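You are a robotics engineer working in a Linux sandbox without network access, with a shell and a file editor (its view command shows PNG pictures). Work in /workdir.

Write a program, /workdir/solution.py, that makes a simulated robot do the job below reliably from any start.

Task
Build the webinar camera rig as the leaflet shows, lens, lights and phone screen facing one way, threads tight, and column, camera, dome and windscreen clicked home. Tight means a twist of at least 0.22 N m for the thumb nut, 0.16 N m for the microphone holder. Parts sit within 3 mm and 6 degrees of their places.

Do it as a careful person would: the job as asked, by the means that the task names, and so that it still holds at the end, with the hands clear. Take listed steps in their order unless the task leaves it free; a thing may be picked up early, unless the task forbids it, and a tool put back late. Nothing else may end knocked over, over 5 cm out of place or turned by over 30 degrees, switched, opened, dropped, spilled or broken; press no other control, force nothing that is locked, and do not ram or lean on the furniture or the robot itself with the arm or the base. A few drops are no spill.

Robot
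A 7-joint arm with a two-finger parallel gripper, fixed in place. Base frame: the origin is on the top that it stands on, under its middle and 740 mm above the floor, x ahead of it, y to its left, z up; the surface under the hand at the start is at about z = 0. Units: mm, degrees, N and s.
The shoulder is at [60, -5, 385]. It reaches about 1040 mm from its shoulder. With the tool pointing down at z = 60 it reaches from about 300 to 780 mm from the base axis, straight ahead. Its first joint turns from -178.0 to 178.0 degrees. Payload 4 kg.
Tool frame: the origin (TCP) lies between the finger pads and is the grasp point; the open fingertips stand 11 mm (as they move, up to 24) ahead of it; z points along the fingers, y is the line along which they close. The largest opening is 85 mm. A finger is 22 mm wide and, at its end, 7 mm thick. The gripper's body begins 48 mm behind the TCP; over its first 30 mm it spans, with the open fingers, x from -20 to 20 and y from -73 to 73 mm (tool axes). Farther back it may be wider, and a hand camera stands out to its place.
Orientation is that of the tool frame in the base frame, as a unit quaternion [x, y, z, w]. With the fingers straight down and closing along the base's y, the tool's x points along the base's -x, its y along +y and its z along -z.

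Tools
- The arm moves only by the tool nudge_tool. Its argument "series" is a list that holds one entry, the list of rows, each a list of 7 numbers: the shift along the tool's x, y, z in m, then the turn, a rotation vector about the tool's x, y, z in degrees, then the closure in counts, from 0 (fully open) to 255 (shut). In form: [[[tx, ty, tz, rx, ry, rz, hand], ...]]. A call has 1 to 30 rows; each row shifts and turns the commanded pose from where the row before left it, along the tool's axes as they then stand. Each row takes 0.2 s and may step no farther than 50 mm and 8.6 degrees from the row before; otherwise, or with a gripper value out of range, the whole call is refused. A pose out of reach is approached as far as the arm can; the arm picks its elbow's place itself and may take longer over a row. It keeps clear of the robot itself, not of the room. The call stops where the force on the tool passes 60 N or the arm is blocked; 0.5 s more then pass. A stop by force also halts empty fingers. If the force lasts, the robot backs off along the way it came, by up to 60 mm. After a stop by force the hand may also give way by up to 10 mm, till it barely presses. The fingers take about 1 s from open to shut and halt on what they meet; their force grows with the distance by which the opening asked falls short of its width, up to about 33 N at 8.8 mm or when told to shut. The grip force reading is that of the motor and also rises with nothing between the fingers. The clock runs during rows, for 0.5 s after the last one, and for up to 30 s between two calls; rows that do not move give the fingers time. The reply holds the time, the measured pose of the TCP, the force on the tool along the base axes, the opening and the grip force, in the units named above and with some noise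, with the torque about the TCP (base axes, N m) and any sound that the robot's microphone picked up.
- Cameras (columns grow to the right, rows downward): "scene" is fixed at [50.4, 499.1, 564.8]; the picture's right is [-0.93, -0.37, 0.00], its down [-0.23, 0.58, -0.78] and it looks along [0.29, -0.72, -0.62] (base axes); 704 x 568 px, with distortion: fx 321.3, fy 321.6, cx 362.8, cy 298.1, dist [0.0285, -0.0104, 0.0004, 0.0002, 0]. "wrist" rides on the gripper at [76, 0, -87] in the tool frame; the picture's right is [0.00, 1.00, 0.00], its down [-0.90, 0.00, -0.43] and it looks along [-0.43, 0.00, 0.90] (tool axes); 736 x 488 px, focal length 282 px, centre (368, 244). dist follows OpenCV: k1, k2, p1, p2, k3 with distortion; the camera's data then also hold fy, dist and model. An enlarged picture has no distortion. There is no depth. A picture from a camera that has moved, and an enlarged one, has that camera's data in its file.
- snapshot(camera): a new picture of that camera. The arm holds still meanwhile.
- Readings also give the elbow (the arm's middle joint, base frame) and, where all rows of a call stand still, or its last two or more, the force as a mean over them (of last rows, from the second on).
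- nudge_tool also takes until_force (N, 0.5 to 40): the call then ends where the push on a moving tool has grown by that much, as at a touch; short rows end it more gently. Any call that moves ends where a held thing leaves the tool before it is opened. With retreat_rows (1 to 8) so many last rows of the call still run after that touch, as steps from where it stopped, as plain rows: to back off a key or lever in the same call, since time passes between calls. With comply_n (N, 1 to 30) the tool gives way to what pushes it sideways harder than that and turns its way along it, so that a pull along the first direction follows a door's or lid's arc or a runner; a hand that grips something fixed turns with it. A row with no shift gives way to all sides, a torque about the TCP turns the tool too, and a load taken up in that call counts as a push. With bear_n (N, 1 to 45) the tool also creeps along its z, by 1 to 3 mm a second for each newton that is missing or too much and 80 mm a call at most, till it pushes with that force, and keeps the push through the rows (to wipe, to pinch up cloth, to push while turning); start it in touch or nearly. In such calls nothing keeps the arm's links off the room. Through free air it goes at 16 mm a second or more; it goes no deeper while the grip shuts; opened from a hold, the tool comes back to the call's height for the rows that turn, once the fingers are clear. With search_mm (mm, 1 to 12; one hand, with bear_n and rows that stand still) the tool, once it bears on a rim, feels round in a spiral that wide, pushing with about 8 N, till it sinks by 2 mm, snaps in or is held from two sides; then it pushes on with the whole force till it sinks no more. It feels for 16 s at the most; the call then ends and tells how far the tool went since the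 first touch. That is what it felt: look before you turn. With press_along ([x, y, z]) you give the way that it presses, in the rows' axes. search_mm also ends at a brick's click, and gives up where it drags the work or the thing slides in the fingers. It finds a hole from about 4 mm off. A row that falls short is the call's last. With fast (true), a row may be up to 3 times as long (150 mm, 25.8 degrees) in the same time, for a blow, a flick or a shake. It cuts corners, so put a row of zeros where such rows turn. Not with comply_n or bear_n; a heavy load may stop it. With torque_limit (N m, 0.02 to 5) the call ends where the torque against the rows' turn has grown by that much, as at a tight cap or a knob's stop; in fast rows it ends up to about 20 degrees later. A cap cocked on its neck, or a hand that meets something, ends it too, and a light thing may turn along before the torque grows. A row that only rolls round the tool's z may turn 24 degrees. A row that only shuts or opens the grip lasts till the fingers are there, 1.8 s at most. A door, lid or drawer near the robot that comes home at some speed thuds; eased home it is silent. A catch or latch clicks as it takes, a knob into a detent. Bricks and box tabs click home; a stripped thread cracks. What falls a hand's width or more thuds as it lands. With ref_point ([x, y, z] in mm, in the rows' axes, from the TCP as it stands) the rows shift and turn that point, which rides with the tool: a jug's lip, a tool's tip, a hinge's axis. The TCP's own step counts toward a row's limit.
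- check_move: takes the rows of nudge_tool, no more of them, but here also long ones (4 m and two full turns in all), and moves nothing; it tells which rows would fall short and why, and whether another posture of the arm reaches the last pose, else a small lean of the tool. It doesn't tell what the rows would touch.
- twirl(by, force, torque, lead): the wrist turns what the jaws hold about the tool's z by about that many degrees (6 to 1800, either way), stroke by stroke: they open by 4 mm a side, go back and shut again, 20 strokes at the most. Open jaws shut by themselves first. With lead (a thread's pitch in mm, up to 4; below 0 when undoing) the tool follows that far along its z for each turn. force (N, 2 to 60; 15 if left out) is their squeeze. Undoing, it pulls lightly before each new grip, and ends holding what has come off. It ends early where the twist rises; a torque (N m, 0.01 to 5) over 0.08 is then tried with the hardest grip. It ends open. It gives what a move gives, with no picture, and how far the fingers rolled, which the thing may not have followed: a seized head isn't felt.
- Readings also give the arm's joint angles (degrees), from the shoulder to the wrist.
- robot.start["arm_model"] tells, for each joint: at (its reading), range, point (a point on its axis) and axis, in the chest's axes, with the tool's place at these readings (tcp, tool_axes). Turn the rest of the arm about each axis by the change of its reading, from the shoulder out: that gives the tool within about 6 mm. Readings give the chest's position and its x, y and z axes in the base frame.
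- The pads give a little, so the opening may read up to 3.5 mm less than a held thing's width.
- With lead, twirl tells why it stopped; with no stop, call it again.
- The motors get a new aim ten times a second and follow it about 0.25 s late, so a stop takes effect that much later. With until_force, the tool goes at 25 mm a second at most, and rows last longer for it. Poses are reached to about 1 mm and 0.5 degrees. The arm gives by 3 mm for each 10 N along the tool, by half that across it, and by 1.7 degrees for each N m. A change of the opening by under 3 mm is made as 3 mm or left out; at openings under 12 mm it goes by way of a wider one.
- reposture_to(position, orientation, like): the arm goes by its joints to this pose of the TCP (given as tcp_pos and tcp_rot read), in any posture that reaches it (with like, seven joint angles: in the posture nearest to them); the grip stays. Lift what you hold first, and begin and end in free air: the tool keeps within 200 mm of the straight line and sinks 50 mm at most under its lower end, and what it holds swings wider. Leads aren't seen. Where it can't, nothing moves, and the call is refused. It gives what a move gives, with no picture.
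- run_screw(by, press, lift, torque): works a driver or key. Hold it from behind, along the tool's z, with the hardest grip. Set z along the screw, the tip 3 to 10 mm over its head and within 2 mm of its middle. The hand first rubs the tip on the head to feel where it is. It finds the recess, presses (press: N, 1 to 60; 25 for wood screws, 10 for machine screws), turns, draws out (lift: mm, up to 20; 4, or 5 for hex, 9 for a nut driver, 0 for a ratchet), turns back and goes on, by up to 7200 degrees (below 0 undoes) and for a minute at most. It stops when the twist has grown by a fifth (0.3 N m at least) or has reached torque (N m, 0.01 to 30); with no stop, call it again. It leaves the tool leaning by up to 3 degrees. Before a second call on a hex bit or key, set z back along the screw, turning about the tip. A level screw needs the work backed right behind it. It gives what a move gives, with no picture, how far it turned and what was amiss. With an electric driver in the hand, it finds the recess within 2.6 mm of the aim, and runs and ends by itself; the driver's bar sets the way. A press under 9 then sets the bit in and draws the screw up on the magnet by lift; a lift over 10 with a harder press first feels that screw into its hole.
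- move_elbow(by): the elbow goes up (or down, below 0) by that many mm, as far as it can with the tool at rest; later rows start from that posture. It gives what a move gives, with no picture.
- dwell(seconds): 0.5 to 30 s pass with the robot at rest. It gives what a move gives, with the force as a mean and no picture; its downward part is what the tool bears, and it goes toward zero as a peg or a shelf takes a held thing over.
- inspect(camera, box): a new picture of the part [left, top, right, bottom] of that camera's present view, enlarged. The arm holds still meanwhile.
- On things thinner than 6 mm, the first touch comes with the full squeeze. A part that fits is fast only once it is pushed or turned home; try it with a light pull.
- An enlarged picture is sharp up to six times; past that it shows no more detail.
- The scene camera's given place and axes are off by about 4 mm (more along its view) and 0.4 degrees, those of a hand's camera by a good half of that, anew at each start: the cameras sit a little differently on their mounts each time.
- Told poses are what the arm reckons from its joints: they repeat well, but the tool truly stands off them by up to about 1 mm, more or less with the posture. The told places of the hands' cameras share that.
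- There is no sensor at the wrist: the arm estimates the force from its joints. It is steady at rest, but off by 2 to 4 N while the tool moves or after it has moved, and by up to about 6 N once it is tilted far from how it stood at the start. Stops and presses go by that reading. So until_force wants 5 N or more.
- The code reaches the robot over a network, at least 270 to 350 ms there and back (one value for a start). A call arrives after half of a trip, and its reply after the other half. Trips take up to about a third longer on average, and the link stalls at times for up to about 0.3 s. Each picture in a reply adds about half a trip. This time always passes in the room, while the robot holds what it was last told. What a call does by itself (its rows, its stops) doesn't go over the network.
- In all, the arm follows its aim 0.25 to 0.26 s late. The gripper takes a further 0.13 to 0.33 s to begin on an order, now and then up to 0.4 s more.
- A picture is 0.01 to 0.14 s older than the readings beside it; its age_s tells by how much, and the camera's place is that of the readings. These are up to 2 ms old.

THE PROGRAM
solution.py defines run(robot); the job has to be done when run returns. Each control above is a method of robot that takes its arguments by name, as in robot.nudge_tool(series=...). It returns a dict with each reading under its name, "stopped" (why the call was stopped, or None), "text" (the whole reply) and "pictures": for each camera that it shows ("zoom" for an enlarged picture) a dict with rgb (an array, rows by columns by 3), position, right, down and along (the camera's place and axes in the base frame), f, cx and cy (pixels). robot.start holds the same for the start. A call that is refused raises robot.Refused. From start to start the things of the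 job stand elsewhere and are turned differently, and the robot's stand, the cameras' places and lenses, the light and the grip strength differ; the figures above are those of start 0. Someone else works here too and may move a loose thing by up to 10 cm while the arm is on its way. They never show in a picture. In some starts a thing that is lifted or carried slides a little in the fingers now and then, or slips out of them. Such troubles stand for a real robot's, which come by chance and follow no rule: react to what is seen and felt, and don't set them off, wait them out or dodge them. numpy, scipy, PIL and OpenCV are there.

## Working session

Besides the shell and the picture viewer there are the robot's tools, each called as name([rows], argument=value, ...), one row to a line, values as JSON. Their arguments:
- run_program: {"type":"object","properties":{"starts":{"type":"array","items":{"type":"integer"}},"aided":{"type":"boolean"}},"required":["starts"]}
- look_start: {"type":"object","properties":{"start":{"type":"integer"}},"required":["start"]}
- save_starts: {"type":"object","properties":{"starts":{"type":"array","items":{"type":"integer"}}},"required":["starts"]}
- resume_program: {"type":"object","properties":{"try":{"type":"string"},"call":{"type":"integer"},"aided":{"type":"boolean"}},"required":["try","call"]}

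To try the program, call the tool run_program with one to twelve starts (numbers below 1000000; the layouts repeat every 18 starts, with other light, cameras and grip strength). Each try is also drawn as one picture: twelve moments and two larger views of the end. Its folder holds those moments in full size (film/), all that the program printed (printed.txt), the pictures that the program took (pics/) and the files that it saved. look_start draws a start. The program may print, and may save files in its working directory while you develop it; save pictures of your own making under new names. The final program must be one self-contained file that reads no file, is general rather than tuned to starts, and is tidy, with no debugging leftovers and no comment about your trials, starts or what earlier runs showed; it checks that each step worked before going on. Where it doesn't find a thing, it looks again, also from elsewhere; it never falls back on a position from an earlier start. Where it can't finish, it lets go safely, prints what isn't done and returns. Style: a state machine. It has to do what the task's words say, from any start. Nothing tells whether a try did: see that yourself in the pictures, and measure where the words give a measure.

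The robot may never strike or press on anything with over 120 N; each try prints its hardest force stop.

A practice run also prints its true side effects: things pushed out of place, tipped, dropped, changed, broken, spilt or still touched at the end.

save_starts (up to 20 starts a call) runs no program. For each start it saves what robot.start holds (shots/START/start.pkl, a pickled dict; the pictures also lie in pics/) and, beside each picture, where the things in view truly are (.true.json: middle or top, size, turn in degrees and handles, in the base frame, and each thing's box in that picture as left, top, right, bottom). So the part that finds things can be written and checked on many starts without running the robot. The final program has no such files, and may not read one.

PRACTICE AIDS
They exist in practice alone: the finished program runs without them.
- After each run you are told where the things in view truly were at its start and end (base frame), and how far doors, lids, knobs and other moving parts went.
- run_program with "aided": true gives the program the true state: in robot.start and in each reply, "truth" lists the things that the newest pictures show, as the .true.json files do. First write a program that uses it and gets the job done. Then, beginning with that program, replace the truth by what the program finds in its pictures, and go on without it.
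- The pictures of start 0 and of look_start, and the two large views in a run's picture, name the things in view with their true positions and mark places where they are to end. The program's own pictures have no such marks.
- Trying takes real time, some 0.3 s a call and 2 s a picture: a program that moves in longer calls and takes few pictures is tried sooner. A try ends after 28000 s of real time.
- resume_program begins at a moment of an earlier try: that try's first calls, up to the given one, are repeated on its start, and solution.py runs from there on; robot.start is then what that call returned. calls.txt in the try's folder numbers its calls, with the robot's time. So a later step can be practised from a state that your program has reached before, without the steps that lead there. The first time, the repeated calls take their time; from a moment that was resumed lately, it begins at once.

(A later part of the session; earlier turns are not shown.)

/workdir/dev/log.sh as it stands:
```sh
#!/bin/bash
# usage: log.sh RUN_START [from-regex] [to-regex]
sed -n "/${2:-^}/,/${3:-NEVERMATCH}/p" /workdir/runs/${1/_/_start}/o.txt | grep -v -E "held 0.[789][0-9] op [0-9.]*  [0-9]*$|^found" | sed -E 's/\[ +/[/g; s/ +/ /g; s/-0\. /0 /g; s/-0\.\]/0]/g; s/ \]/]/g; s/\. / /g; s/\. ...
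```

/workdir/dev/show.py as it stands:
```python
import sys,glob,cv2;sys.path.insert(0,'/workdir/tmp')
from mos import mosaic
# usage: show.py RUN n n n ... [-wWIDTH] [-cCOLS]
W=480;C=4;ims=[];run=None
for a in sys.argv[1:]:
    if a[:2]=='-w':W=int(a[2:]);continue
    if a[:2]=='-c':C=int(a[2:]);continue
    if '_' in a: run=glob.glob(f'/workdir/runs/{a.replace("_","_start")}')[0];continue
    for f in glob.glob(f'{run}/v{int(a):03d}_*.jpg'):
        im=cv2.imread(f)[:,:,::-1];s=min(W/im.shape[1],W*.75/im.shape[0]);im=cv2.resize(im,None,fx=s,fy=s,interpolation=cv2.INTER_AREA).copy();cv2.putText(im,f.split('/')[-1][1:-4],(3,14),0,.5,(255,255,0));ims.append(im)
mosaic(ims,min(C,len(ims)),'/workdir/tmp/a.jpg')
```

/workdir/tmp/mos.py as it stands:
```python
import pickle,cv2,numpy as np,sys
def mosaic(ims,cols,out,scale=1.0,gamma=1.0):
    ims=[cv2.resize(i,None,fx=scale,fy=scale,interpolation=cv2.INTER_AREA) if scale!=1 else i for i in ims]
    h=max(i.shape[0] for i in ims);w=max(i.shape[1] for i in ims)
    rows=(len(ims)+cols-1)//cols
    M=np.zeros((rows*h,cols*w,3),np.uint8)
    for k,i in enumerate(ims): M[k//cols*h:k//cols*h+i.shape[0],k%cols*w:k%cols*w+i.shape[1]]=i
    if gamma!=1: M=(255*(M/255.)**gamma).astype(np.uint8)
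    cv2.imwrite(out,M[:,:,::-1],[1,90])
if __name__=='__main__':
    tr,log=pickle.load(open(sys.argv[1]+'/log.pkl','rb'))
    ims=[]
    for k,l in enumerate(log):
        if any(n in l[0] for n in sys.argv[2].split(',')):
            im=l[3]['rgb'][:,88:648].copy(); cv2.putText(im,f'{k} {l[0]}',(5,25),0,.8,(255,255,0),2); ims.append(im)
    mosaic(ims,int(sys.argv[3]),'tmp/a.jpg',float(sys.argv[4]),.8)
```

```bash
cd /workdir && cat src/j_finding.py
```

```text
# ----------------------------------------------------------- finding things

def tilts(*degrees):
    return [np.array([np.sin(a), 0, np.cos(a)]) for a in np.radians(degrees)]


ANY_WAY_UP = [X, -X, Y, -Y, Z, -Z, *sphere_points(30)]
# For each kind: the paint that gives it away, and its directions that may point up when it lies about.
CLUES = {
    "holder": ("teal", tilts(0, 25, 90, 155, 180)), "column": (None, tilts(0, 86)),
    "crossbar": ("blue", [Z, -Z]), "washer": ("white", tilts(0, 25, 90)), "nut": ("orange", tilts(0, 25, 90)),
    "camera": ("black", ANY_WAY_UP), "dome": ("red", tilts(0, 70, 90, 110, 180)), "light": ("black", ANY_WAY_UP),
    "diffuser": ("cream", [Z, Y, X]), "cradle": ("green", ANY_WAY_UP), "microphone": (None, tilts(0, 70, 90, 105, 180)),
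    "phone": (None, [Z, Y, -Y]), "windscreen": ("yellow", tilts(0, 25, 70, 90, 110, 180)),
}
LOOK_ALIKES = {"holder": shift(z=40) @ turn(X, 180), "cradle": shift(z=34) @ turn(X, 180),
               "camera": shift(z=58) @ turn(Y, 180), "light": turn(Z, 180), "phone": turn(Z, 180)}
FAR_TO_COARSE = [(9, 9), (9, 7), (6, 6), (6, 4), (4, 4), (4, 3)]
COARSE_TO_FINE = [(4, 5), (4, 4), (2.5, 3), (2.5, 3), (2.5, 2), (1.5, 2), (1.5, 1.5), (1.5, 1)]
FINE = [(1.5, 2), (1.5, 1.5), (1.5, 1), (0.8, 1), (0.8, 0.7), (0.8, 0.5), (0.8, 0.3)]


class Relief:
    """A height map of the desk with the known things on it."""

    CELL, CORNER, SIZE = 2.0, np.array([-600, -300]), (300, 600)

    def __init__(self, board, things):
        self.to_board = inverse(board)
        heights = np.zeros(self.SIZE, np.float32)
        for shape, T in [(MAT, board), *things]:
            own = np.zeros_like(heights)
            points = apply(self.to_board @ T, shape.cloud)
            cells = ((points[:, :2] - self.CORNER) / self.CELL).round().astype(int)
            cells = np.clip(cells, 0, np.array(self.SIZE[::-1]) - 1)
            np.maximum.at(own, (cells[:, 1], cells[:, 0]), points[:, 2])
            span = int(shape.skin_gap / self.CELL) + 2 | 1
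            heights = np.maximum(heights, cv2.morphologyEx(own, cv2.MORPH_CLOSE, np.ones((span, span))))
        self.low, self.high = cv2.erode(heights, np.ones((3, 3))), cv2.dilate(heights, np.ones((3, 3)))

    def under(self, points, heights):
        cells = (apply(self.to_board, points)[..., :2] - self.CORNER) / self.CELL
        return sample(heights, cells)

    def rest(self, shape, turns, spots, most):
        """Up to so many poses that are turned so, have their middles over the spots, and lie on what is there."""
        turns = moved(turns, -apply(turns, shape.middle[None])[:, 0] * (1, 1, 0))
        points = apply(turns, shape.edge[::len(shape.edge) // 40 + 1])
        random, found = np.random.default_rng(0), []
        for spot in spots * (1, 1, 0):
            pick = random.permutation(len(turns))[:most // len(spots) + 1]
            heights = np.max(self.under(points[pick] + spot, self.low) - points[pick, :, 2], 1)
            found.append(moved(turns[pick], spot + heights[:, None] * Z))
        return np.concatenate(found)

    def misfit(self, shape, poses):
        """A penalty for poses that sink into what is there, or float over it."""
        points = apply(poses, shape.edge[::len(shape.edge) // 70 + 1])
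        sunk = np.clip(self.under(points, self.low) - points[..., 2] - 1.5, 0, 10).mean(1)
        points = np.hstack([points, apply(poses, shape.middle + CORNERS * np.minimum(shape.high - shape.middle, 7))])
        afloat = np.clip((points[..., 2] - self.under(points, self.high)).min(1) - 3, 0, 15)
        return 0.25 * sunk + 0.015 * afloat


def mat_grey(view, board, usual):
    """The mat's colour in a view, which tells its exposure and its cast."""
    pixels = np.dstack(np.meshgrid(*(np.arange(6, n, 12) for n in view.size))).reshape(-1, 2)
    pixels = pixels[view.free[pixels[:, 1], pixels[:, 0]] > 0]
    tones = np.log(cv2.blur(view.rgb, (5, 5))[pixels[:, 1], pixels[:, 0]] + 4.0)
    spots = np.abs(apply(inverse(board @ shift(0, 45)), view.on_plane(pixels, BOARD_TOP))[:, :2])
    on_mat = np.all(np.abs(apply(inverse(board), view.on_plane(pixels, BOARD_TOP))[:, :2]) < BOARD_HALF, 1)
    on_mat &= np.any(spots > (140, 90), 1)
    casts = tones - tones.mean(1, keepdims=True)
    if usual is not None:
        on_mat &= np.linalg.norm(casts - usual, axis=1) < 0.08
    if on_mat.sum() < 150:
        return (USUAL_CAST if usual is None else usual) + np.percentile(tones.mean(1), 55)
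    return np.median(casts[on_mat], 0) + np.percentile(tones[on_mat].mean(1), 60)


USUAL_CAST = np.array([0.13, 0.0, -0.13])


def votes_for(paint, points, evidence):
    """How much the views speak for the paint at each point."""
    votes = shown = 0
    for e in evidence:
        local = apply(inverse(e.view.camera), points)
        flat = (local[:, :2] / np.maximum(local[:, 2:], 1)).T[:, :, None].astype(np.float32)
        reads = np.hstack([[e.read((paint,), 4, part), e.read("open", 0, part)] for part in np.array_split(flat, 8, 1)])
        votes, shown = votes + (reads[0] * reads[1])[:, 0], shown + reads[1, :, 0]
    return votes / (shown + 0.7)


def resting_poses(kind, evidence, relief, spots):
    """Poses in which a part could lie at the spots that show its paint, the likeliest first."""
    shape, (paint, ups) = SHAPES[kind], CLUES[kind]
    spots = np.column_stack([spots[:, :2], relief.under(spots[None], relief.low)[0]])
    spots[(spots[:, 2] > 24) & (spots[:, 2] < 140), 2] = 24
    if paint:
        middles = spots + Z * np.clip(np.min(shape.high - shape.low) / 1.5, 0, 22)
        votes = votes_for(paint, middles, evidence)
        if kind == "light":
            votes = np.maximum(votes, votes_for("lamp", middles, evidence) - 0.3)
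        spots = spots[np.argsort(-votes)[:int(shape.radius ** 2 / (3 if paint == "black" else 12)) + 25]]
    turns = standings(ups, np.clip(700 / shape.radius, 9, 24), shape.round)
    poses = relief.rest(shape, turns, spots, 160000)
    return poses[np.argsort(-scores(shape, poses, evidence, 4, stride=3))[:12000]]


def search(kind, evidence, relief, spots, seeds=(), blockers=()):
    """The likeliest pose of a part that rests at one of the spots, and its agreement with the pictures."""
    def rate(tried, blur):
        return scores(shape, tried, evidence, blur) - relief.misfit(shape, tried) + 0.02 * tried[:, 2, 2]

    shape, poses = SHAPES[kind], resting_poses(kind, evidence, relief, spots)
    upright, apart = poses[:, 2, 2] > 0.95, 0.2 * shape.radius
    groups = [(poses[upright][:1000], 8), (poses[~upright][:4000], 28)]
    poses = [distinct(shape, group, rate(group, 4), count, 1.5 * apart) for group, count in groups if len(group)]
    poses, merits = evolve(shape, np.concatenate(poses), rate, COARSE_TO_FINE)
    poses, merits = evolve(shape, np.array([*distinct(shape, poses, merits, 8, apart), *seeds]), rate, FINE)
    rivals = [*distinct(shape, poses, merits, 3, apart), *half_turns(shape, poses[merits.argmax()]) * 2]
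    poses, merits = evolve(shape, np.array(rivals), rate, COARSE_TO_FINE[2:5] + FINE)
    close = merits > merits.max() - 0.4
    rivals = distinct(shape, poses[close], merits[close], 6, apart)
    views, prior = [e.view for e in evidence], leeway(1.5, 4)
    fits = np.array([refine(shape, T, views, reaches, prior, blockers=blockers, most=200)
                     for T in (*rivals, *seeds, *levelled(shape, rivals[:3])) for reaches in ((1.5, 1), (3, 2, 1))])
    explained, lengths = accounts(shape, fits, views, blockers)
    merits = supports(shape, fits, views, blockers) + 0.25 * rate(fits, 1.5) + 0.6 * explained / (lengths.mean() + 10)
    T = right_way_round(kind, fits[merits.argmax()], evidence, blockers)[0]
    T = refine(shape, T, views, (1, 0.7), prior, blockers=blockers)
    return T, agreement(shape, T, views, blockers)


def levelled(shape, poses):
    """Those of the poses that lean a little, set level."""
    for T in poses:
        up = max([*T[:3, :3].T, *-T[:3, :3].T], key=lambda axis: axis[2])
        if 2 < angle(up, Z) < 15:
            yield turned_about(T, apply(T, shape.middle), swing(up, Z))


def half_turns(shape, T):
    """The poses that look much like this one."""
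    centre = pose(None, shape.skin.mean(0))
    return [T @ centre @ turn(axis, 180) @ inverse(centre) for axis in ([X] if shape.round else [X, Y, Z])]


def pink_back(T, evidence):
    """How much the views speak for a phone's pink back being on the side where a pose has it."""
    merit = 0
    for e in evidence:
        side = unit(apply(inverse(T), e.view.eye) - SHAPES["phone"].middle)[1]
        face = apply(T, list(itertools.product((-20, 0, 20), [4.4 * np.sign(side)], (45, 60, 75, 90, 105))))
        merit += np.clip(side, -0.3, 0.3) * votes_for("pink", face, [e]).mean()
    return merit


def right_way_round(kind, T, evidence, blockers):
    """The pose or its look-alike, whichever the pictures speak for, and whether they leave no doubt of that."""
    if kind not in LOOK_ALIKES:
        return T, True
    shape, twin = SHAPES[kind], T @ LOOK_ALIKES[kind]
    if kind == "phone":
        lead = pink_back(T, evidence)
    else:
        lead = np.subtract(*supports(shape, (T, twin), [e.view for e in evidence], blockers))
    return T if lead > -0.02 else twin, abs(lead) > 0.05


def straightened(picture):
    """A picture of the fixed camera as a view without distortion."""
    if "dist" in picture:
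        lens, plain = (np.array([[picture["f"], 0, picture["cx"] - 0.5], [0, fy, picture["cy"] - 0.5], [0, 0, 1]])
                       for fy in (picture["fy"], picture["f"]))
        picture = dict(picture, rgb=cv2.undistort(picture["rgb"], lens, np.array(picture["dist"], float), None, plain))
    return View(picture, None, None, Mount())


LANDMARKS = [(SHAPES["crossbar"], HOMES["crossbar"][0]), (SHAPES["base"], BASE_ON_BOARD), (RACK, np.eye(4))]


def best_on_level(shape, poses, rate, schedule):
    """The best pose, and its score, that comes of sliding and turning some poses on the desk."""
    poses, merits = evolve(shape, poses, rate, schedule, np.diag([1, 1, 0, 0, 0, 1.0]))
    return poses[merits.argmax()], merits.max()


def find_board(views, near=None):
    """The board's pose and its score, by the crossbar, the base, the mat and the rack on it."""
    def rate(boards, blur):
        return sum(scores(shape, boards @ T, evidence, blur) for shape, T in [*LANDMARKS, (MAT, np.eye(4))])

    if near is not None:
        evidence = [Evidence(v, mat_grey(v, near, None), np.linalg.norm(v.eye - near[:3, 3])) for v in views]
        return best_on_level(SHAPES["base"], np.array([near] * 4), rate, [(6, 9), (6, 6), *COARSE_TO_FINE])
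    evidence = [Evidence(v, USUAL_CAST + np.log(np.median(v.rgb) + 4), 600) for v in views]
    grid = itertools.product(range(-900, 901, 10), repeat=2)
    spots = np.array([(x, y, 25) for x, y in grid if 200 < np.hypot(x, y) < 950])
    spots = spots[np.argsort(-votes_for("blue", spots, evidence))[:350]] - 5 * Z
    bars = (pose(None, spots)[:, None] @ turn(Z, np.arange(0, 360, 6))).reshape(-1, 4, 4)
    boards = bars @ inverse(HOMES["crossbar"][0])
    boards = boards[np.argsort(-scores(SHAPES["crossbar"], bars, evidence, 9, stride=3))[:3000]]
    boards = distinct(SHAPES["base"], boards, rate(boards, 9), 12, 40)
    return best_on_level(SHAPES["base"], boards, rate, FAR_TO_COARSE)


def find_leaflet(evidence, middle, extent):
    """The leaflet's pose and its score; it stands within some mm of a pose of its lower edge."""
    shape, offsets = SHAPES["leaflet"], np.arange(-extent, extent + 1, 15)
    places = np.array([middle @ shift(x, y) for x in offsets for y in offsets])
    poses = (places[:, None] @ turn(Z, np.arange(-45, 46, 5)) @ LEAFLET_LEAN).reshape(-1, 4, 4)

    def rate(tried, blur):
        return scores(shape, tried, evidence, blur)

    poses = distinct(shape, poses, scores(shape, poses, evidence, 9, stride=2), 5, 30)
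    return best_on_level(shape, poses, rate, FAR_TO_COARSE)
```

```bash
cd /workdir && W=200 dev/log.sh 027_69 "== windscreen" | head -130
```

```text
== windscreen call 547 base [0 0 0][0 0 0] t 1328.50 cpu 241 real 2068
 examine windscreen 0.73 [-448 -143 17] tilt 88 [-0.3 -0.1 -0.3][4.3 0.4 -0.2] [117 118]
 plan haul 7.23 tilt 52>47 w 42.0 slack 7.0 at [14.4 0.8 10.9] [121.9 -130.8 25.5] cpu 248
!! windscreen: no clear way to the part
 plan haul 7.23 tilt 52>47 w 42.0 slack 7.0 at [14.4 0.8 10.9] [121.9 -130.8 25.5] cpu 253
 confirm True 0.75 [-0.1 -1 -0.1][0.4 0.1 -0.2] 119
 held 0.37 op 17.20 120
 held 0.35 op 17.20 121
 #568 [5] t=1394 h=-0.4 F=[1.2 0.5 -0.2] row 8: TOUCH 
 examine windscreen 0.79 [110 -114 25] tilt 90 [-8.7 -10 -0.3][-3.9 4.3 14.3] [122 123]
 plan final 6.19 tilt 60>30 w 36.0 slack 7.0 at [12.3 0 25.1] cpu 261
 confirm True 0.75 [0.1 0.1 -0.1][0.9 -0.3 0] 124
 #579 [] t=1419 z=57.5 F=[-1.9 0.9 2.2] the forearm leant on something up to 29 N
 #580 [9] t=1421 z=55.2 F=[-0.9 0.9 2.9] row 2: the arm was blocked (forearm on something outside) the forearm leant on something up to 65 N | hardest press of base trunk or arm so far: 64 N 
!! windscreen: the hand met something on its way in
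 #581 [] t=1423 z=55.4 F=[-1.0 0.6 3.0] the forearm leant on something up to 5 N | hardest press of base trunk or arm so far: 64 N 
 #582 [] t=1424 z=83.4 F=[-1.5 2.0 2.7] the forearm leant on something up to 5 N | hardest press of base trunk or arm so far: 64 N 
 #583 [] t=1427 z=149.9 F=[0.5 -0.2 1.2] hardest press of base trunk or arm so far: 64 N 
 #585 [] t=1430 z=149.7 F=[2.7 0.0 -0.8] hardest press of base trunk or arm so far: 64 N 
 examine windscreen 0.81 [109 -115 26] tilt 90 [0.7 -0.1 1.2][-5.6 1.1 0.1] [125 126]
 plan final 6.71 tilt 60>30 w 36.0 slack 7.0 at [-13.3 0 21.6] cpu 267
 #588 [] t=1438 z=149.5 F=[2.7 0.0 -0.8] hardest press of base trunk or arm so far: 64 N 
 #589 [] t=1445 z=66.4 F=[-1.9 1.3 2.4] hardest press of base trunk or arm so far: 64 N 
 confirm True 0.86 [0.1 0.2 -0.2][1.3 -0.1 0.1] 127
 #591 [] t=1447 z=49.8 F=[-1.2 1.9 2.5] hardest press of base trunk or arm so far: 64 N 
 #592 [9] t=1448 z=41.9 F=[-0.6 1.0 1.1] the forearm leant on something up to 11 N | hardest press of base trunk or arm so far: 64 N 
!! windscreen: the hand met something on its way in
 #593 [] t=1450 z=41.5 F=[-0.7 0.7 1.6] the forearm leant on something up to 11 N | hardest press of base trunk or arm so far: 64 N 
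 #594 [] t=1452 z=66.6 F=[-1.3 0.5 2.1] the forearm leant on something up to 9 N | hardest press of base trunk or arm so far: 64 N 
 #595 [] t=1454 z=151.5 F=[0.9 1.3 0.3] hardest press of base trunk or arm so far: 64 N 
 #597 [] t=1457 z=157.9 F=[2.3 0.0 -1.3] hardest press of base trunk or arm so far: 64 N 
 examine windscreen 0.84 [109 -115 26] tilt 90 [-0.1 -0.3 -0.1][0.2 -0.2 -0.2] [128 129]
 plan rest 3.42 tilt 46>45 w 36.0 slack 7.0 at [-14.3 0 28.3] [104 -120 7.5] cpu 280
 #600 [] t=1472 z=157.7 F=[2.4 0.1 -1.3] hardest press of base trunk or arm so far: 64 N 
 #601 [] t=1478 z=79.1 F=[-0.5 1.2 0.9] hardest press of base trunk or arm so far: 64 N 
 confirm True 0.86 [-0.2 0.1 0.4][0.6 0.1 0.4] 130
 #603 [] t=1480 z=55.6 F=[-0.4 1.0 1.9] hardest press of base trunk or arm so far: 64 N 
 #604 [9] t=1482 z=40.4 F=[-0.8 -0.1 2.1] hardest press of base trunk or arm so far: 64 N 
 #605 [] t=1483 z=41.3 F=[0.1 1.0 3.7] hardest press of base trunk or arm so far: 64 N 
 #606 [14] t=1485 h=48.0 F=[-0.9 0.5 1.2] hardest press of base trunk or arm so far: 64 N 
 held 0.66 op 17.20 131
 #608 [] t=1494 h=366.9 F=[-1.1 1.1 1.5] hardest press of base trunk or arm so far: 64 N 
 #609 [] t=1500 h=17.8 F=[-1.2 1.3 1.0] hardest press of base trunk or arm so far: 64 N 
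 held 0.61 op 17.20 132
 #611 [] t=1501 h=11.6 F=[-0.1 0.9 2.2] hardest press of base trunk or arm so far: 64 N 
 #612 [] t=1502 h=13.0 F=[-1.0 0.6 2.3] hardest press of base trunk or arm so far: 64 N 
 #613 [] t=1504 h=11.8 F=[-0.4 1.2 2.4] hardest press of base trunk or arm so far: 64 N 
 #614 [5] t=1506 h=-0.2 F=[-1.2 0.9 3.4] row 8: TOUCH hardest press of base trunk or arm so far: 64 N 
 #615 [] t=1507 h=-0.1 F=[-1.2 0.8 3.2] hardest press of base trunk or arm so far: 64 N 
 #616 [] t=1509 z=37.2 F=[-1.0 0.9 2.8] hardest press of base trunk or arm so far: 64 N 
 #617 [] t=1511 z=76.8 F=[-0.3 0.8 1.3] hardest press of base trunk or arm so far: 64 N 
 #618 [] t=1514 z=152.9 F=[-0.3 0.3 0.0] hardest press of base trunk or arm so far: 64 N 
 #620 [] t=1517 z=156.9 F=[2.6 0.4 -1.4] hardest press of base trunk or arm so far: 64 N 
 examine windscreen 0.82 [105 -121 29] tilt 0 [-0.2 0.5 0.9][0.6 -0.2 -7.6] [133 134]
 plan final 1.32 tilt 0>0 w 36.0 slack 7.0 at [0 0 25.9] cpu 288
 #623 [] t=1524 z=156.7 F=[2.6 0.3 -1.4] hardest press of base trunk or arm so far: 64 N 
 #624 [] t=1528 z=90.2 F=[0.5 0.1 -0.1] hardest press of base trunk or arm so far: 64 N 
 confirm True 0.86 [0.1 0 0.1][0.1 -0.1 0.1] 135
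 #626 [] t=1529 z=56.8 F=[0.6 1.2 1.1] hardest press of base trunk or arm so far: 64 N 
 #627 [9] t=1531 z=34.0 F=[1.3 0.6 0.9] hardest press of base trunk or arm so far: 64 N 
 #628 [] t=1533 z=35.5 F=[0.6 -0.4 3.0] hardest press of base trunk or arm so far: 64 N 
 #629 [14] t=1535 h=-65.2 F=[-0.6 0.9 -0.2] hardest press of base trunk or arm so far: 64 N 
 held 0.67 op 16.40 136
 #631 [] t=1543 h=101.3 F=[-0.9 1.8 -0.1] hardest press of base trunk or arm so far: 64 N 
 #632 [] t=1546 h=39.3 F=[2.0 1.2 -0.1] hardest press of base trunk or arm so far: 64 N 
 held 0.64 op 16.40 137
 #635 [] t=1548 h=29.2 F=[1.2 1.4 0.6] hardest press of base trunk or arm so far: 64 N 
 #636 [] t=1550 h=29.4 F=[1.2 1.3 0.4] hardest press of base trunk or arm so far: 64 N 
 #637 [] t=1551 h=28.1 F=[-0.2 0.3 0.6] hardest press of base trunk or arm so far: 64 N 
 aligned: seat moved [0.4 0 0] off [0.3 -0.4 28.1][-0.1 0.5 0]
 #638 [] t=1552 h=26.5 F=[-0.8 0.0 1.3] hardest press of base trunk or arm so far: 64 N 
 #639 [] t=1554 h=26.3 F=[-0.6 0.7 1.3] hardest press of base trunk or arm so far: 64 N 
 #640 [] t=1555 h=26.3 F=[-0.6 0.8 1.4] hardest press of base trunk or arm so far: 64 N 
 #641 [] t=1557 h=26.2 F=[-0.6 0.8 1.0] hardest press of base trunk or arm so far: 64 N 
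 #642 [] t=1559 h=26.2 F=[-0.6 0.8 1.0] hardest press of base trunk or arm so far: 64 N 
 #643 [] t=1560 h=27.2 F=[-0.9 0.5 3.1] hardest press of base trunk or arm so far: 64 N 
 #644 [] t=1561 h=25.4 F=[0.2 1.7 0.8] row 2: the held thing left the tool hardest press of base trunk or arm so far: 64 N 
 #645 [] t=1562 h=25.4 F=[0.2 1.8 0.9] hardest press of base trunk or arm so far: 64 N 
 #646 [] t=1564 h=25.4 F=[0.2 1.7 0.9] hardest press of base trunk or arm so far: 64 N 
 #647 [10] t=1568 h=2.2 F=[1.0 0.7 1.3] hardest press of base trunk or arm so far: 64 N 
 #648 [] t=1569 z=132.2 F=[1.0 0.7 1.3] hardest press of base trunk or arm so far: 64 N 
 #649 [] t=1571 z=187.9 F=[0.4 1.1 -0.7] hardest press of base trunk or arm so far: 64 N 
 #652 [] t=1575 z=203.0 F=[-0.1 1.2 0.0] hardest press of base trunk or arm so far: 64 N 
 seat True 0.51 [-0.2 -0.4 22.9][-5.3 3.8 -3] [138 139]
!! windscreen: the part sits 2.0 mm aside 22.9 mm high and 6.6 degrees askew
 plan final 1.19 tilt 6>0 w 36.0 slack 7.0 at [0 0 22.1] cpu 295
 #656 [] t=1583 z=203.1 F=[-0.2 1.3 0.0] hardest press of base trunk or arm so far: 64 N 
 #657 [] t=1588 z=203.2 F=[0.4 1.0 -0.7] hardest press of base trunk or arm so far: 64 N 
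 confirm True 0.51 [2 1.8 -0.1][3.2 -3.7 0.4] 140
 #659 [] t=1589 z=169.1 F=[0.7 1.0 0.5] hardest press of base trunk or arm so far: 64 N 
 #660 [9] t=1591 z=148.1 F=[0.9 1.2 0.0] hardest press of base trunk or arm so far: 64 N 
 #661 [] t=1593 z=150.3 F=[0.1 1.6 2.5] hardest press of base trunk or arm so far: 64 N 
 #662 [14] t=1595 h=53.2 F=[0.7 0.8 -0.4] hardest press of base trunk or arm so far: 64 N 
 held SLID 0.66 op 16.80 [0.3 0.1 5.4][0.1 -5.3 0] 141
 #664 [14] t=1597 h=56.5 F=[0.9 0.7 -1.1] hardest press of base trunk or arm so far: 64 N 
 held 0.65 op 16.40 142
 #666 [] t=1605 h=42.5 F=[-0.4 0.2 7.2] hardest press of base trunk or arm so far: 64 N 
 #667 [] t=1606 h=42.3 F=[1.0 1.5 5.4] hardest press of base trunk or arm so far: 64 N 
 held 0.69 op 16.80 143
 #670 [] t=1609 h=41.7 F=[0.7 -1.0 25.1] hardest press of base trunk or arm so far: 64 N 
 #671 [] t=1610 h=40.5 F=[4.1 1.9 37.3] hardest press of base trunk or arm so far: 64 N 
 #672 [] t=1611 h=38.3 F=[7.5 6.6 48.7] hardest press of base trunk or arm so far: 64 N 
 held SLID 0.32 op 18.00 [1.6 0.1 -1.4][0.3 -22.5 0] 144
 aligned: seat moved [-0.4 -0.3 -0.1] off [9.3 10.6 41.7][19.6 -13.2 0.2]
 #675 [] t=1615 h=21.4 F=[4.4 6.2 25.9] hardest press of base trunk or arm so far: 64 N 
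!! windscreen: the arm fell short on its way (None)
 #676 [] t=1617 h=21.3 F=[3.6 4.0 26.6] hardest press of base trunk or arm so far: 64 N 
 held 0.42 op 19.20 145
 #678 [14] t=1634 h=60.6 F=[-0.1 0.4 -0.6] row 11: TOUCH hardest press of base trunk or arm so far: 64 N 
!! windscreen: the arm fell short on its way (stopped in row 11: the force on the tool changed by as much as was asked; the commanded pose now lies on the row's line as far along as the tool got)
 #679 [] t=1636 h=60.4 F=[0.0 0.8 -0.8] hardest press of base trunk or arm so far: 64 N 
 held 0.36 op 18.80 146
 #681 [14] t=1638 h=60.1 F=[0.3 0.8 0.6] row 1: TOUCH hardest press of base trunk or arm so far: 64 N 
!! windscreen: the arm fell short on its way (stopped in row 1: the force on the tool changed by as much as was asked; the commanded pose now lies on the row's line as far along as the tool got)
 #682 [] t=1640 h=60.2 F=[0.7 1.6 -0.2] hardest press of base trunk or arm so far: 64 N 
 held 0.31 op 19.20 147
 #684 [14] t=1643 h=59.8 F=[1.3 0.4 0.1] row 1: TOUCH hardest press of base trunk or arm so far: 64 N 
!! windscreen: the arm fell short on its way (stopped in row 1: the force on the tool changed by as much as was asked; the commanded pose now lies on the row's line as far along as the tool got)
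 #685 [] t=1645 h=59.8 F=[1.3 2.0 -0.7] hardest press of base trunk or arm so far: 64 N 
 held 0.26 op 18.80 148
 #687 [14] t=1648 h=59.4 F=[-0.2 2.1 -0.9] row 1: TOUCH hardest press of base trunk or arm so far: 64 N 
!! windscreen: the arm fell short on its way (stopped in row 1: the force on the tool changed by as much as was asked; the commanded pose now lies on the row's line as far along as the tool got)
 #688 [] t=1650 h=59.5 F=[1.0 0.6 -0.2] hardest press of base trunk or arm so far: 64 N 
 held 0.30 op 18.80 149
 #690 [14] t=1653 h=58.8 F=[0.8 1.9 -0.5] row 1: TOUCH hardest press of base trunk or arm so far: 64 N 
!! windscreen: the arm fell short on its way (stopped in row 1: the force on the tool changed by as much as was asked; the commanded pose now lies on the row's line as far along as the tool got)
 #691 [] t=1655 h=59.2 F=[0.8 2.1 0.6] hardest press of base trunk or arm so far: 64 N 
 held 0.24 op 18.80 150
 #693 [14] t=1658 h=58.7 F=[-1.6 2.1 -1.4] row 1: TOUCH hardest press of base trunk or arm so far: 64 N 
!! windscreen: the arm fell short on its way (stopped in row 1: the force on the tool changed by as much as was asked; the commanded pose now lies on the row's line as far along as the tool got)
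```

```bash
cd /workdir && python3 dev/show.py 027_69 124 136 137 138 139 140 141 142 143 144 145 146 -c4 -w460
```

```text
(no output)
```

View /workdir/tmp/a.jpg

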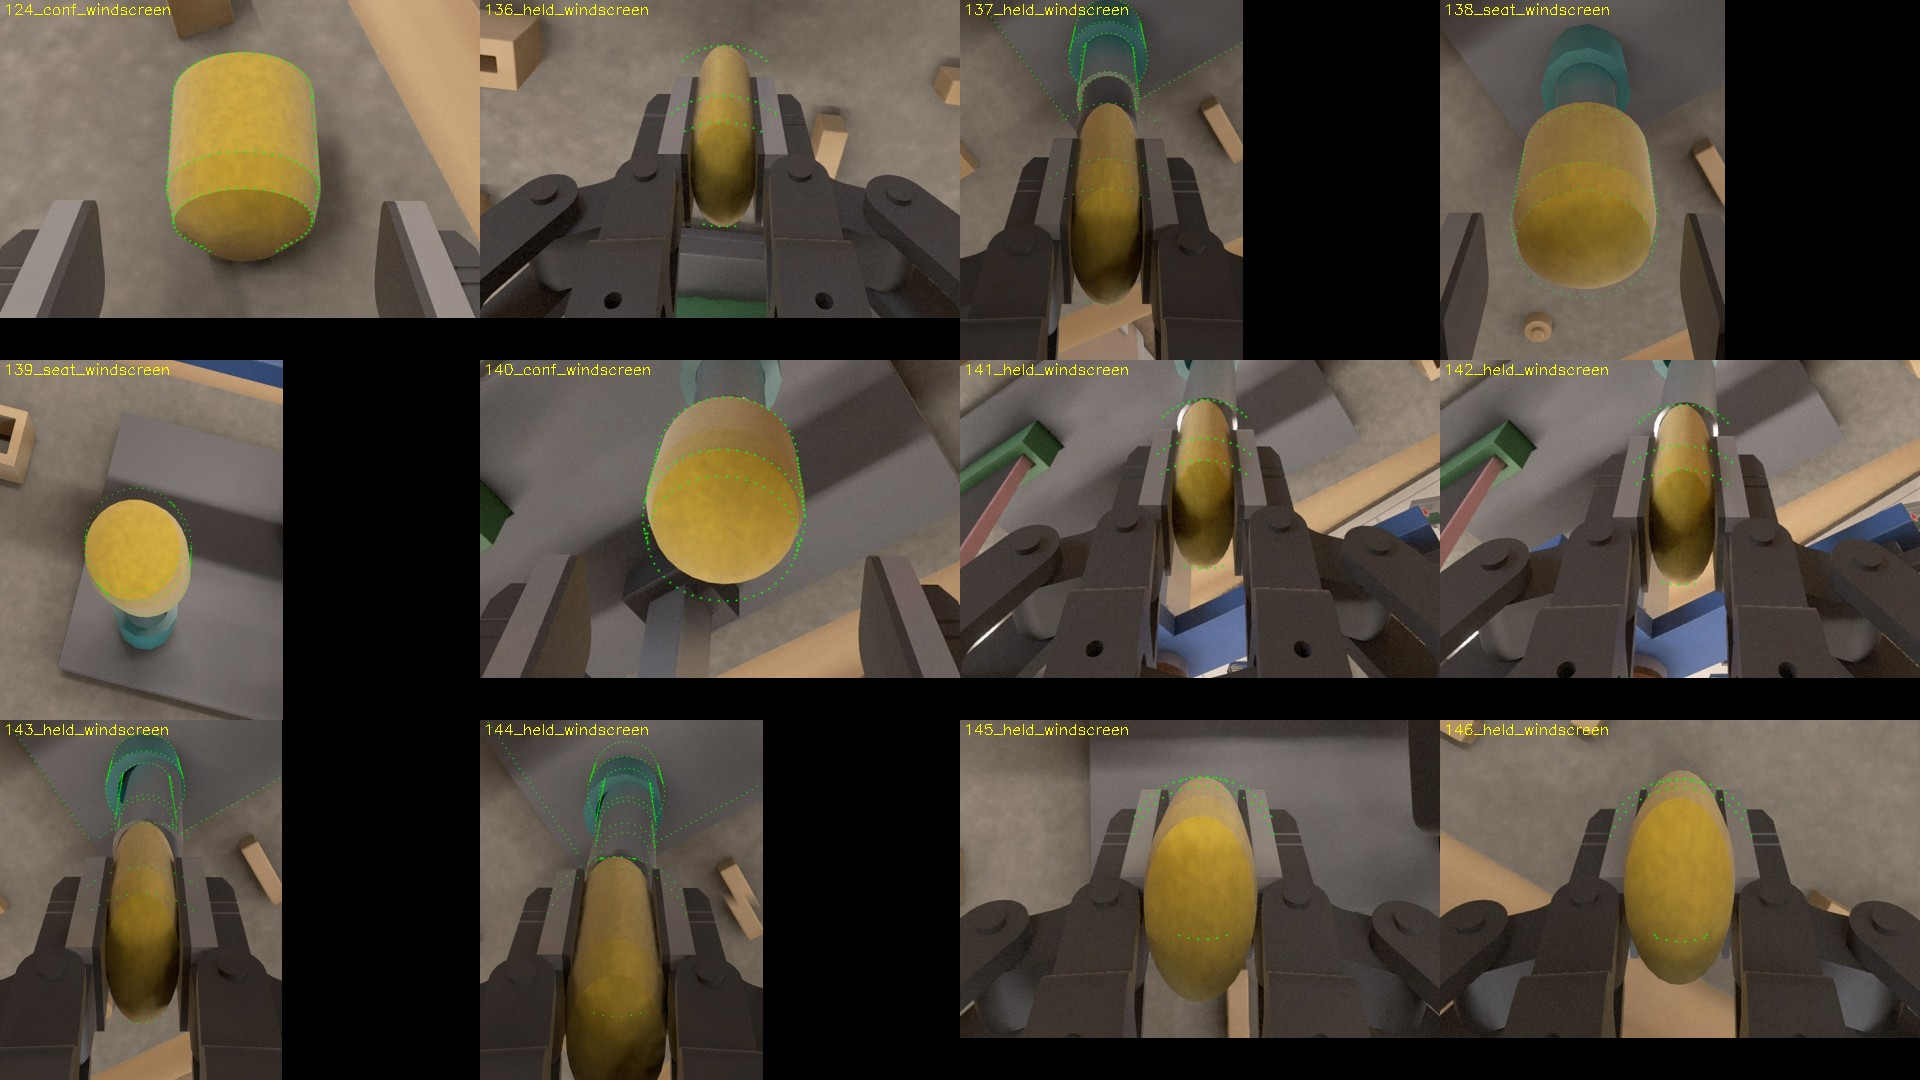

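View /workdir/runs/027_start69/film.png

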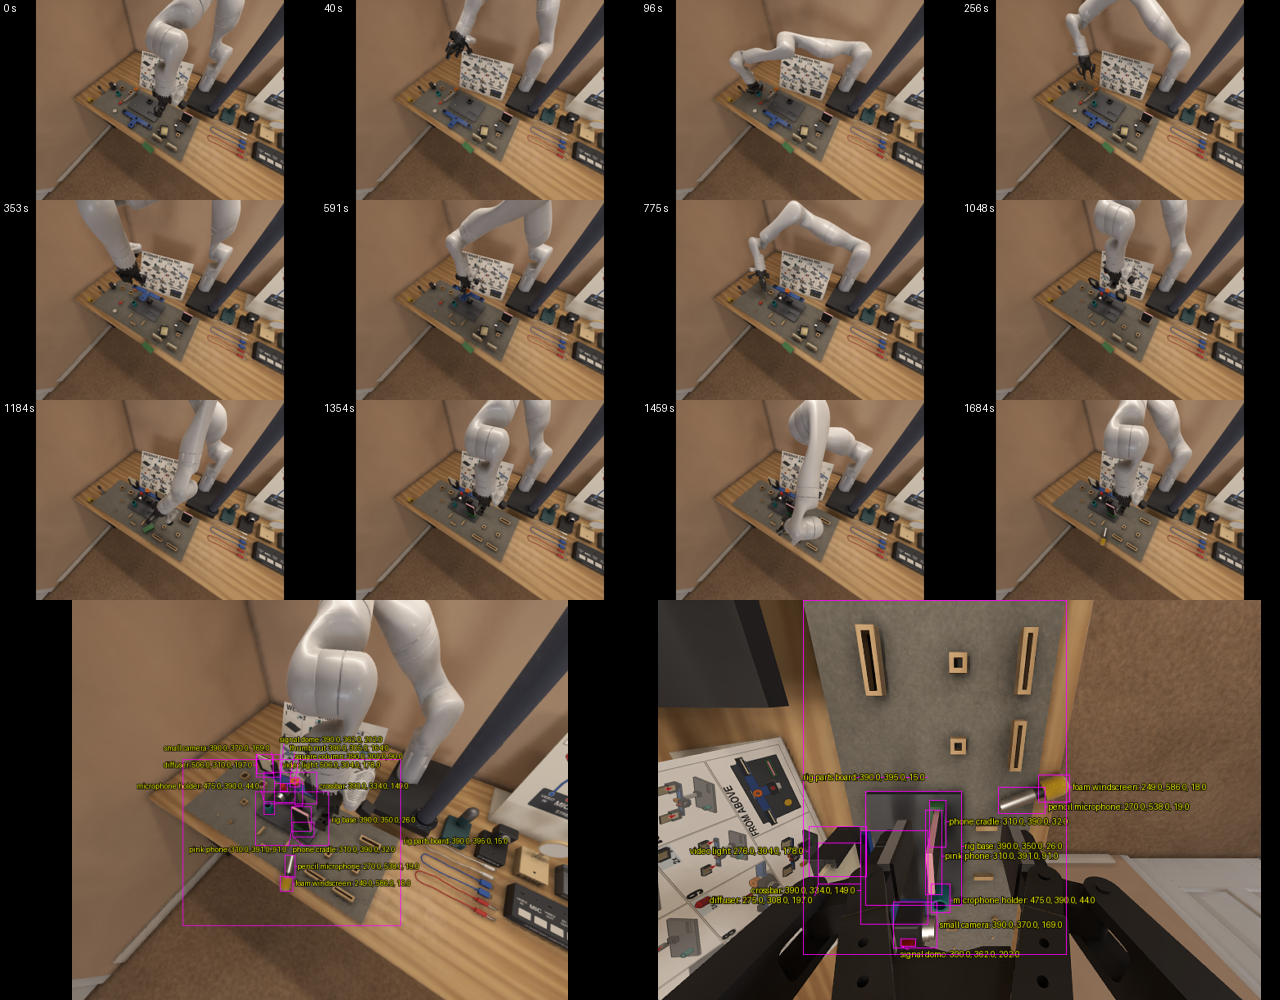

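```bash
cd /workdir && for d in runs/02[2-7]_start*; do echo -n "${d#runs/} "; sed -n '/== windscreen/,/== end/p' $d/o.txt | grep -E "seat (True|False)|snap|left the tool|!!" | sed -E 's/ +/ /g; s/.*heard: snap.*/SNAP/; s/.*left the tool.*/LEFT/; s/\[[0-9 ]*\]$//' | cut -c1-70 | head -8 | tr '\n' '|'; echo; done | cut -c1-330
```

```text
022_start42 !! windscreen: the part has moved| seat True 0.68 [-0.4 -0.9 1.6][-1.5 1. -0.1] [26, 27]|SNAP| seat True 0.64 [ 0.9 -0.2 0.8][ 0.1 -0.1 5.1] [28, 29]|
022_start43  seat True 0.88 [0.7 0.4 2.2][0.2 0.1 0.1] [25, 26]|SNAP| seat True 0.90 [ 0.4 -0.3 0.5][-0. -0.2 -0.9] [27, 28]|
022_start44 LEFT| seat True 0.76 [-0.2 0.9 1.6][-0.1 0.3 -2.6] [22, 23]|SNAP| seat True 0.92 [ 0.5 -0.6 -0.2][0. 0.2 1.4] [24, 25]|
022_start45  seat True 0.92 [-0.2 -0.4 0.6][-0. 0.4 0.3] [23, 24]|SNAP| seat True 0.93 [0. 0.2 0.4][0.1 0.3 0.7] [25, 26]|
022_start46 !! windscreen: the fingers closed to 18.9 mm| seat True 0.88 [-0. 0.7 0.5][0.8 0.3 1.1] [32, 33]|SNAP| seat True 0.80 [-0. -0.6 0.2][-0.5 0.7 5.4] [34, 35]|
022_start47 LEFT|LEFT|!! windscreen: the part has left the fingers|LEFT|!! windscreen: the part has left the fingers|!! windscreen: the part has slipped out|!! windscreen: the part isn't to be seen|!! Not done: windscreen|
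023_start48 !! windscreen: no clear way with the part|!! windscreen: no clear way with the part|!! windscreen: no clear way with the part|!! windscreen: no clear way with the part|!! windscreen: no clear way with the part|!! windscreen: no clear way with the part|!! windscreen: no clear way with the part|!! windscreen: no clear 
023_start49 !! windscreen: no clear way with the part|!! windscreen: no clear way with the part|!! windscreen: no clear way with the part|!! windscreen: no clear way with the part|!! windscreen: no clear way with the part|!! windscreen: no clear way with the part|!! windscreen: no clear way with the part|!! windscreen: no clear 
023_start50 !! windscreen: no clear way with the part|!! windscreen: no clear way with the part|!! windscreen: no clear way with the part|!! windscreen: no clear way with the part|!! windscreen: no clear way with the part|!! windscreen: no clear way with the part|!! windscreen: no clear way with the part|!! windscreen: no clear 
023_start51 
023_start52 !! windscreen: no clear way with the part|!! windscreen: no clear way with the part|!! windscreen: no clear way with the part|!! windscreen: no clear way with the part|!! windscreen: no clear way with the part|!! windscreen: no clear way with the part|!! windscreen: no clear way with the part|!! windscreen: no clear 
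023_start53 !! windscreen: no clear way with the part|!! windscreen: no clear way with the part|!! windscreen: no clear way with the part|!! windscreen: no clear way with the part|!! windscreen: no clear way with the part|!! windscreen: no clear way with the part|!! windscreen: no clear way with the part|!! windscreen: no clear 
024_start48  seat True 0.86 [-0.2 -0. 1.8][-0. 0.4 -0.4] [23, 24]|SNAP| seat True 0.91 [ 0.3 -0.2 0.4][-0.2 -0.1 -0.2] [25, 26]|
024_start49  seat True 0.88 [-0.2 0. 0.7][-0.1 1.1 0.2] [24, 25]|SNAP| seat True 0.85 [-0.1 0.4 2.2][0. 0.4 3.7] [26, 27]|
024_start50 LEFT|LEFT| seat False 0.17 [ 0.3 -0.3 1.7][ 0.2 -0.1 -0.1] [23, 24, 25]|!! windscreen: the part isn't on its seat|!! windscreen: the part isn't to be seen| seat True 0.86 [ 0.1 -0.2 1.1][-0.2 -0.3 0.5] [31, 32]|SNAP| seat True 0.93 [0.2 0.6 0.2][-0.1 -0.1 -0.4] [33, 34]|
024_start51  seat True 0.79 [-0.7 -0.2 1.3][-0.2 0.2 2. ] [28, 29]|SNAP| seat True 0.89 [0.1 0.1 0.5][-0.3 0.1 -0.5] [30, 31]|
024_start52 LEFT|SNAP| seat True 0.91 [-0.5 -1.1 0.8][ 0.1 -0.1 -1.3] [24, 25]|
024_start53 SNAP| seat True 0.89 [0.9 0. 1.2][ 0.1 -0.1 -2.4] [29, 30]|
025_start54  seat True 0.66 [-0.4 0.6 0.9][-0. 0.1 1.1] [160, 161]|SNAP| seat True 0.78 [-0.4 0.5 -0.1][ 1. 0.8 -3.4] [162, 163]|
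025_start55 
025_start56 LEFT| seat True 0.85 [-0.5 0.8 1.7][ 0.3 -0.1 -0.8] [170, 171]|SNAP| seat True 0.90 [-0.2 0.4 0.3][ 0.5 0.1 -1. ] [172, 173]|
025_start57  seat False 0.18 [0.4 0.5 2.8][-0.2 0.1 -0. ] [122, 123, 124]|!! windscreen: the part isn't on its seat|!! windscreen: the part isn't to be seen| seat True 0.83 [-0.3 -0.2 1.7][ 0.3 -0.2 0.9] [130, 131]|SNAP| seat True 0.91 [-0.2 0. 0.3][ 0.2 -0.1 0.4] [132, 133]|
025_start58  seat True 0.86 [ 0.1 -0.2 1.1][-0.3 -0.2 0.6] [141, 142]|SNAP| seat True 0.86 [ 0.3 -0.1 0.1][-0.5 0. -0.3] [143, 144]|
025_start59  seat True 0.86 [0. 0.2 1.2][ 0.5 -0.1 2.1] [134, 135]|SNAP| seat True 0.90 [-0.4 -1.1 0.4][ 0.1 -0.1 -0.9] [136, 137]|
026_start60  seat True 0.86 [-0.3 -0.1 0.6][ 0.1 0.1 -0.6] [127, 128]|SNAP| seat True 0.92 [ 1. 0.5 -0. ][ 0.1 -0.3 1.2] [129, 130]|
026_start61  seat True 0.80 [0.7 0.7 1.5][-0. 0.3 -2. ] [124, 125]|SNAP| seat True 0.92 [1.1 0.8 0.1][-0. 0.2 0.8] [126, 127]|
026_start62  seat True 0.85 [-0. -0.2 1.6][ 0.3 -0.1 2.5] [128, 129]|SNAP| seat True 0.91 [ 0.4 0.6 -0.1][ 0.3 -0.1 -1.5] [130, 131]|
026_start63  seat True 0.84 [ 0. -0.7 0.2][-0.9 0.3 0.7] [120, 121]|SNAP| seat True 0.93 [ 0.1 -0.1 0.6][-0.1 0. 2.9] [122, 123]|
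026_start64  seat True 0.83 [ 0.1 -0.2 0.9][ 0.3 -0.2 0. ] [138, 139]|SNAP| seat True 0.93 [0.8 0.6 0.9][ 0.2 -0.2 1.9] [140, 141]|
026_start73 SNAP| seat True 0.87 [0.1 0.1 1. ][-0.1 0.1 0.1] [144, 145]|
027_start65  seat True 0.91 [-0.2 0.7 1.9][ 0. 0. -1.] [142, 143]|SNAP| seat True 0.93 [0.9 0.2 0.3][ 0. -0.1 0.3] [144, 145]|
027_start66 
027_start67  seat True 0.49 [ 0.4 0.4 16.1][ 4.3 -0.5 1.1] [118, 119, 120]|SNAP| seat True 0.76 [-0.3 -0.3 0.5][-0.2 0.3 1.4] [121, 122]|
027_start68  seat True 0.85 [-0.2 -0. 1. ][-0. -0.1 1.5] [126, 127]|SNAP| seat True 0.92 [ 0.4 -0.3 0.7][-0.1 -0.1 0.4] [128, 129]|
027_start69 !! windscreen: no clear way to the part|!! windscreen: the hand met something on its way in|!! windscreen: the hand met something on its way in|LEFT| seat True 0.51 [-0.2 -0.4 22.9][-5.3 3.8 -3. ] [138, 139]|!! windscreen: the part sits 2.0 mm aside, 22.9 mm high and 6.6 degree|!! windscreen: the arm fell short on it
027_start70  seat True 0.92 [0.6 0.6 2.1][-0.1 -0.1 -1. ] [138, 139]|SNAP| seat True 0.86 [0.5 1.4 0.7][ 0.4 0.2 -2.6] [140, 141]|
```

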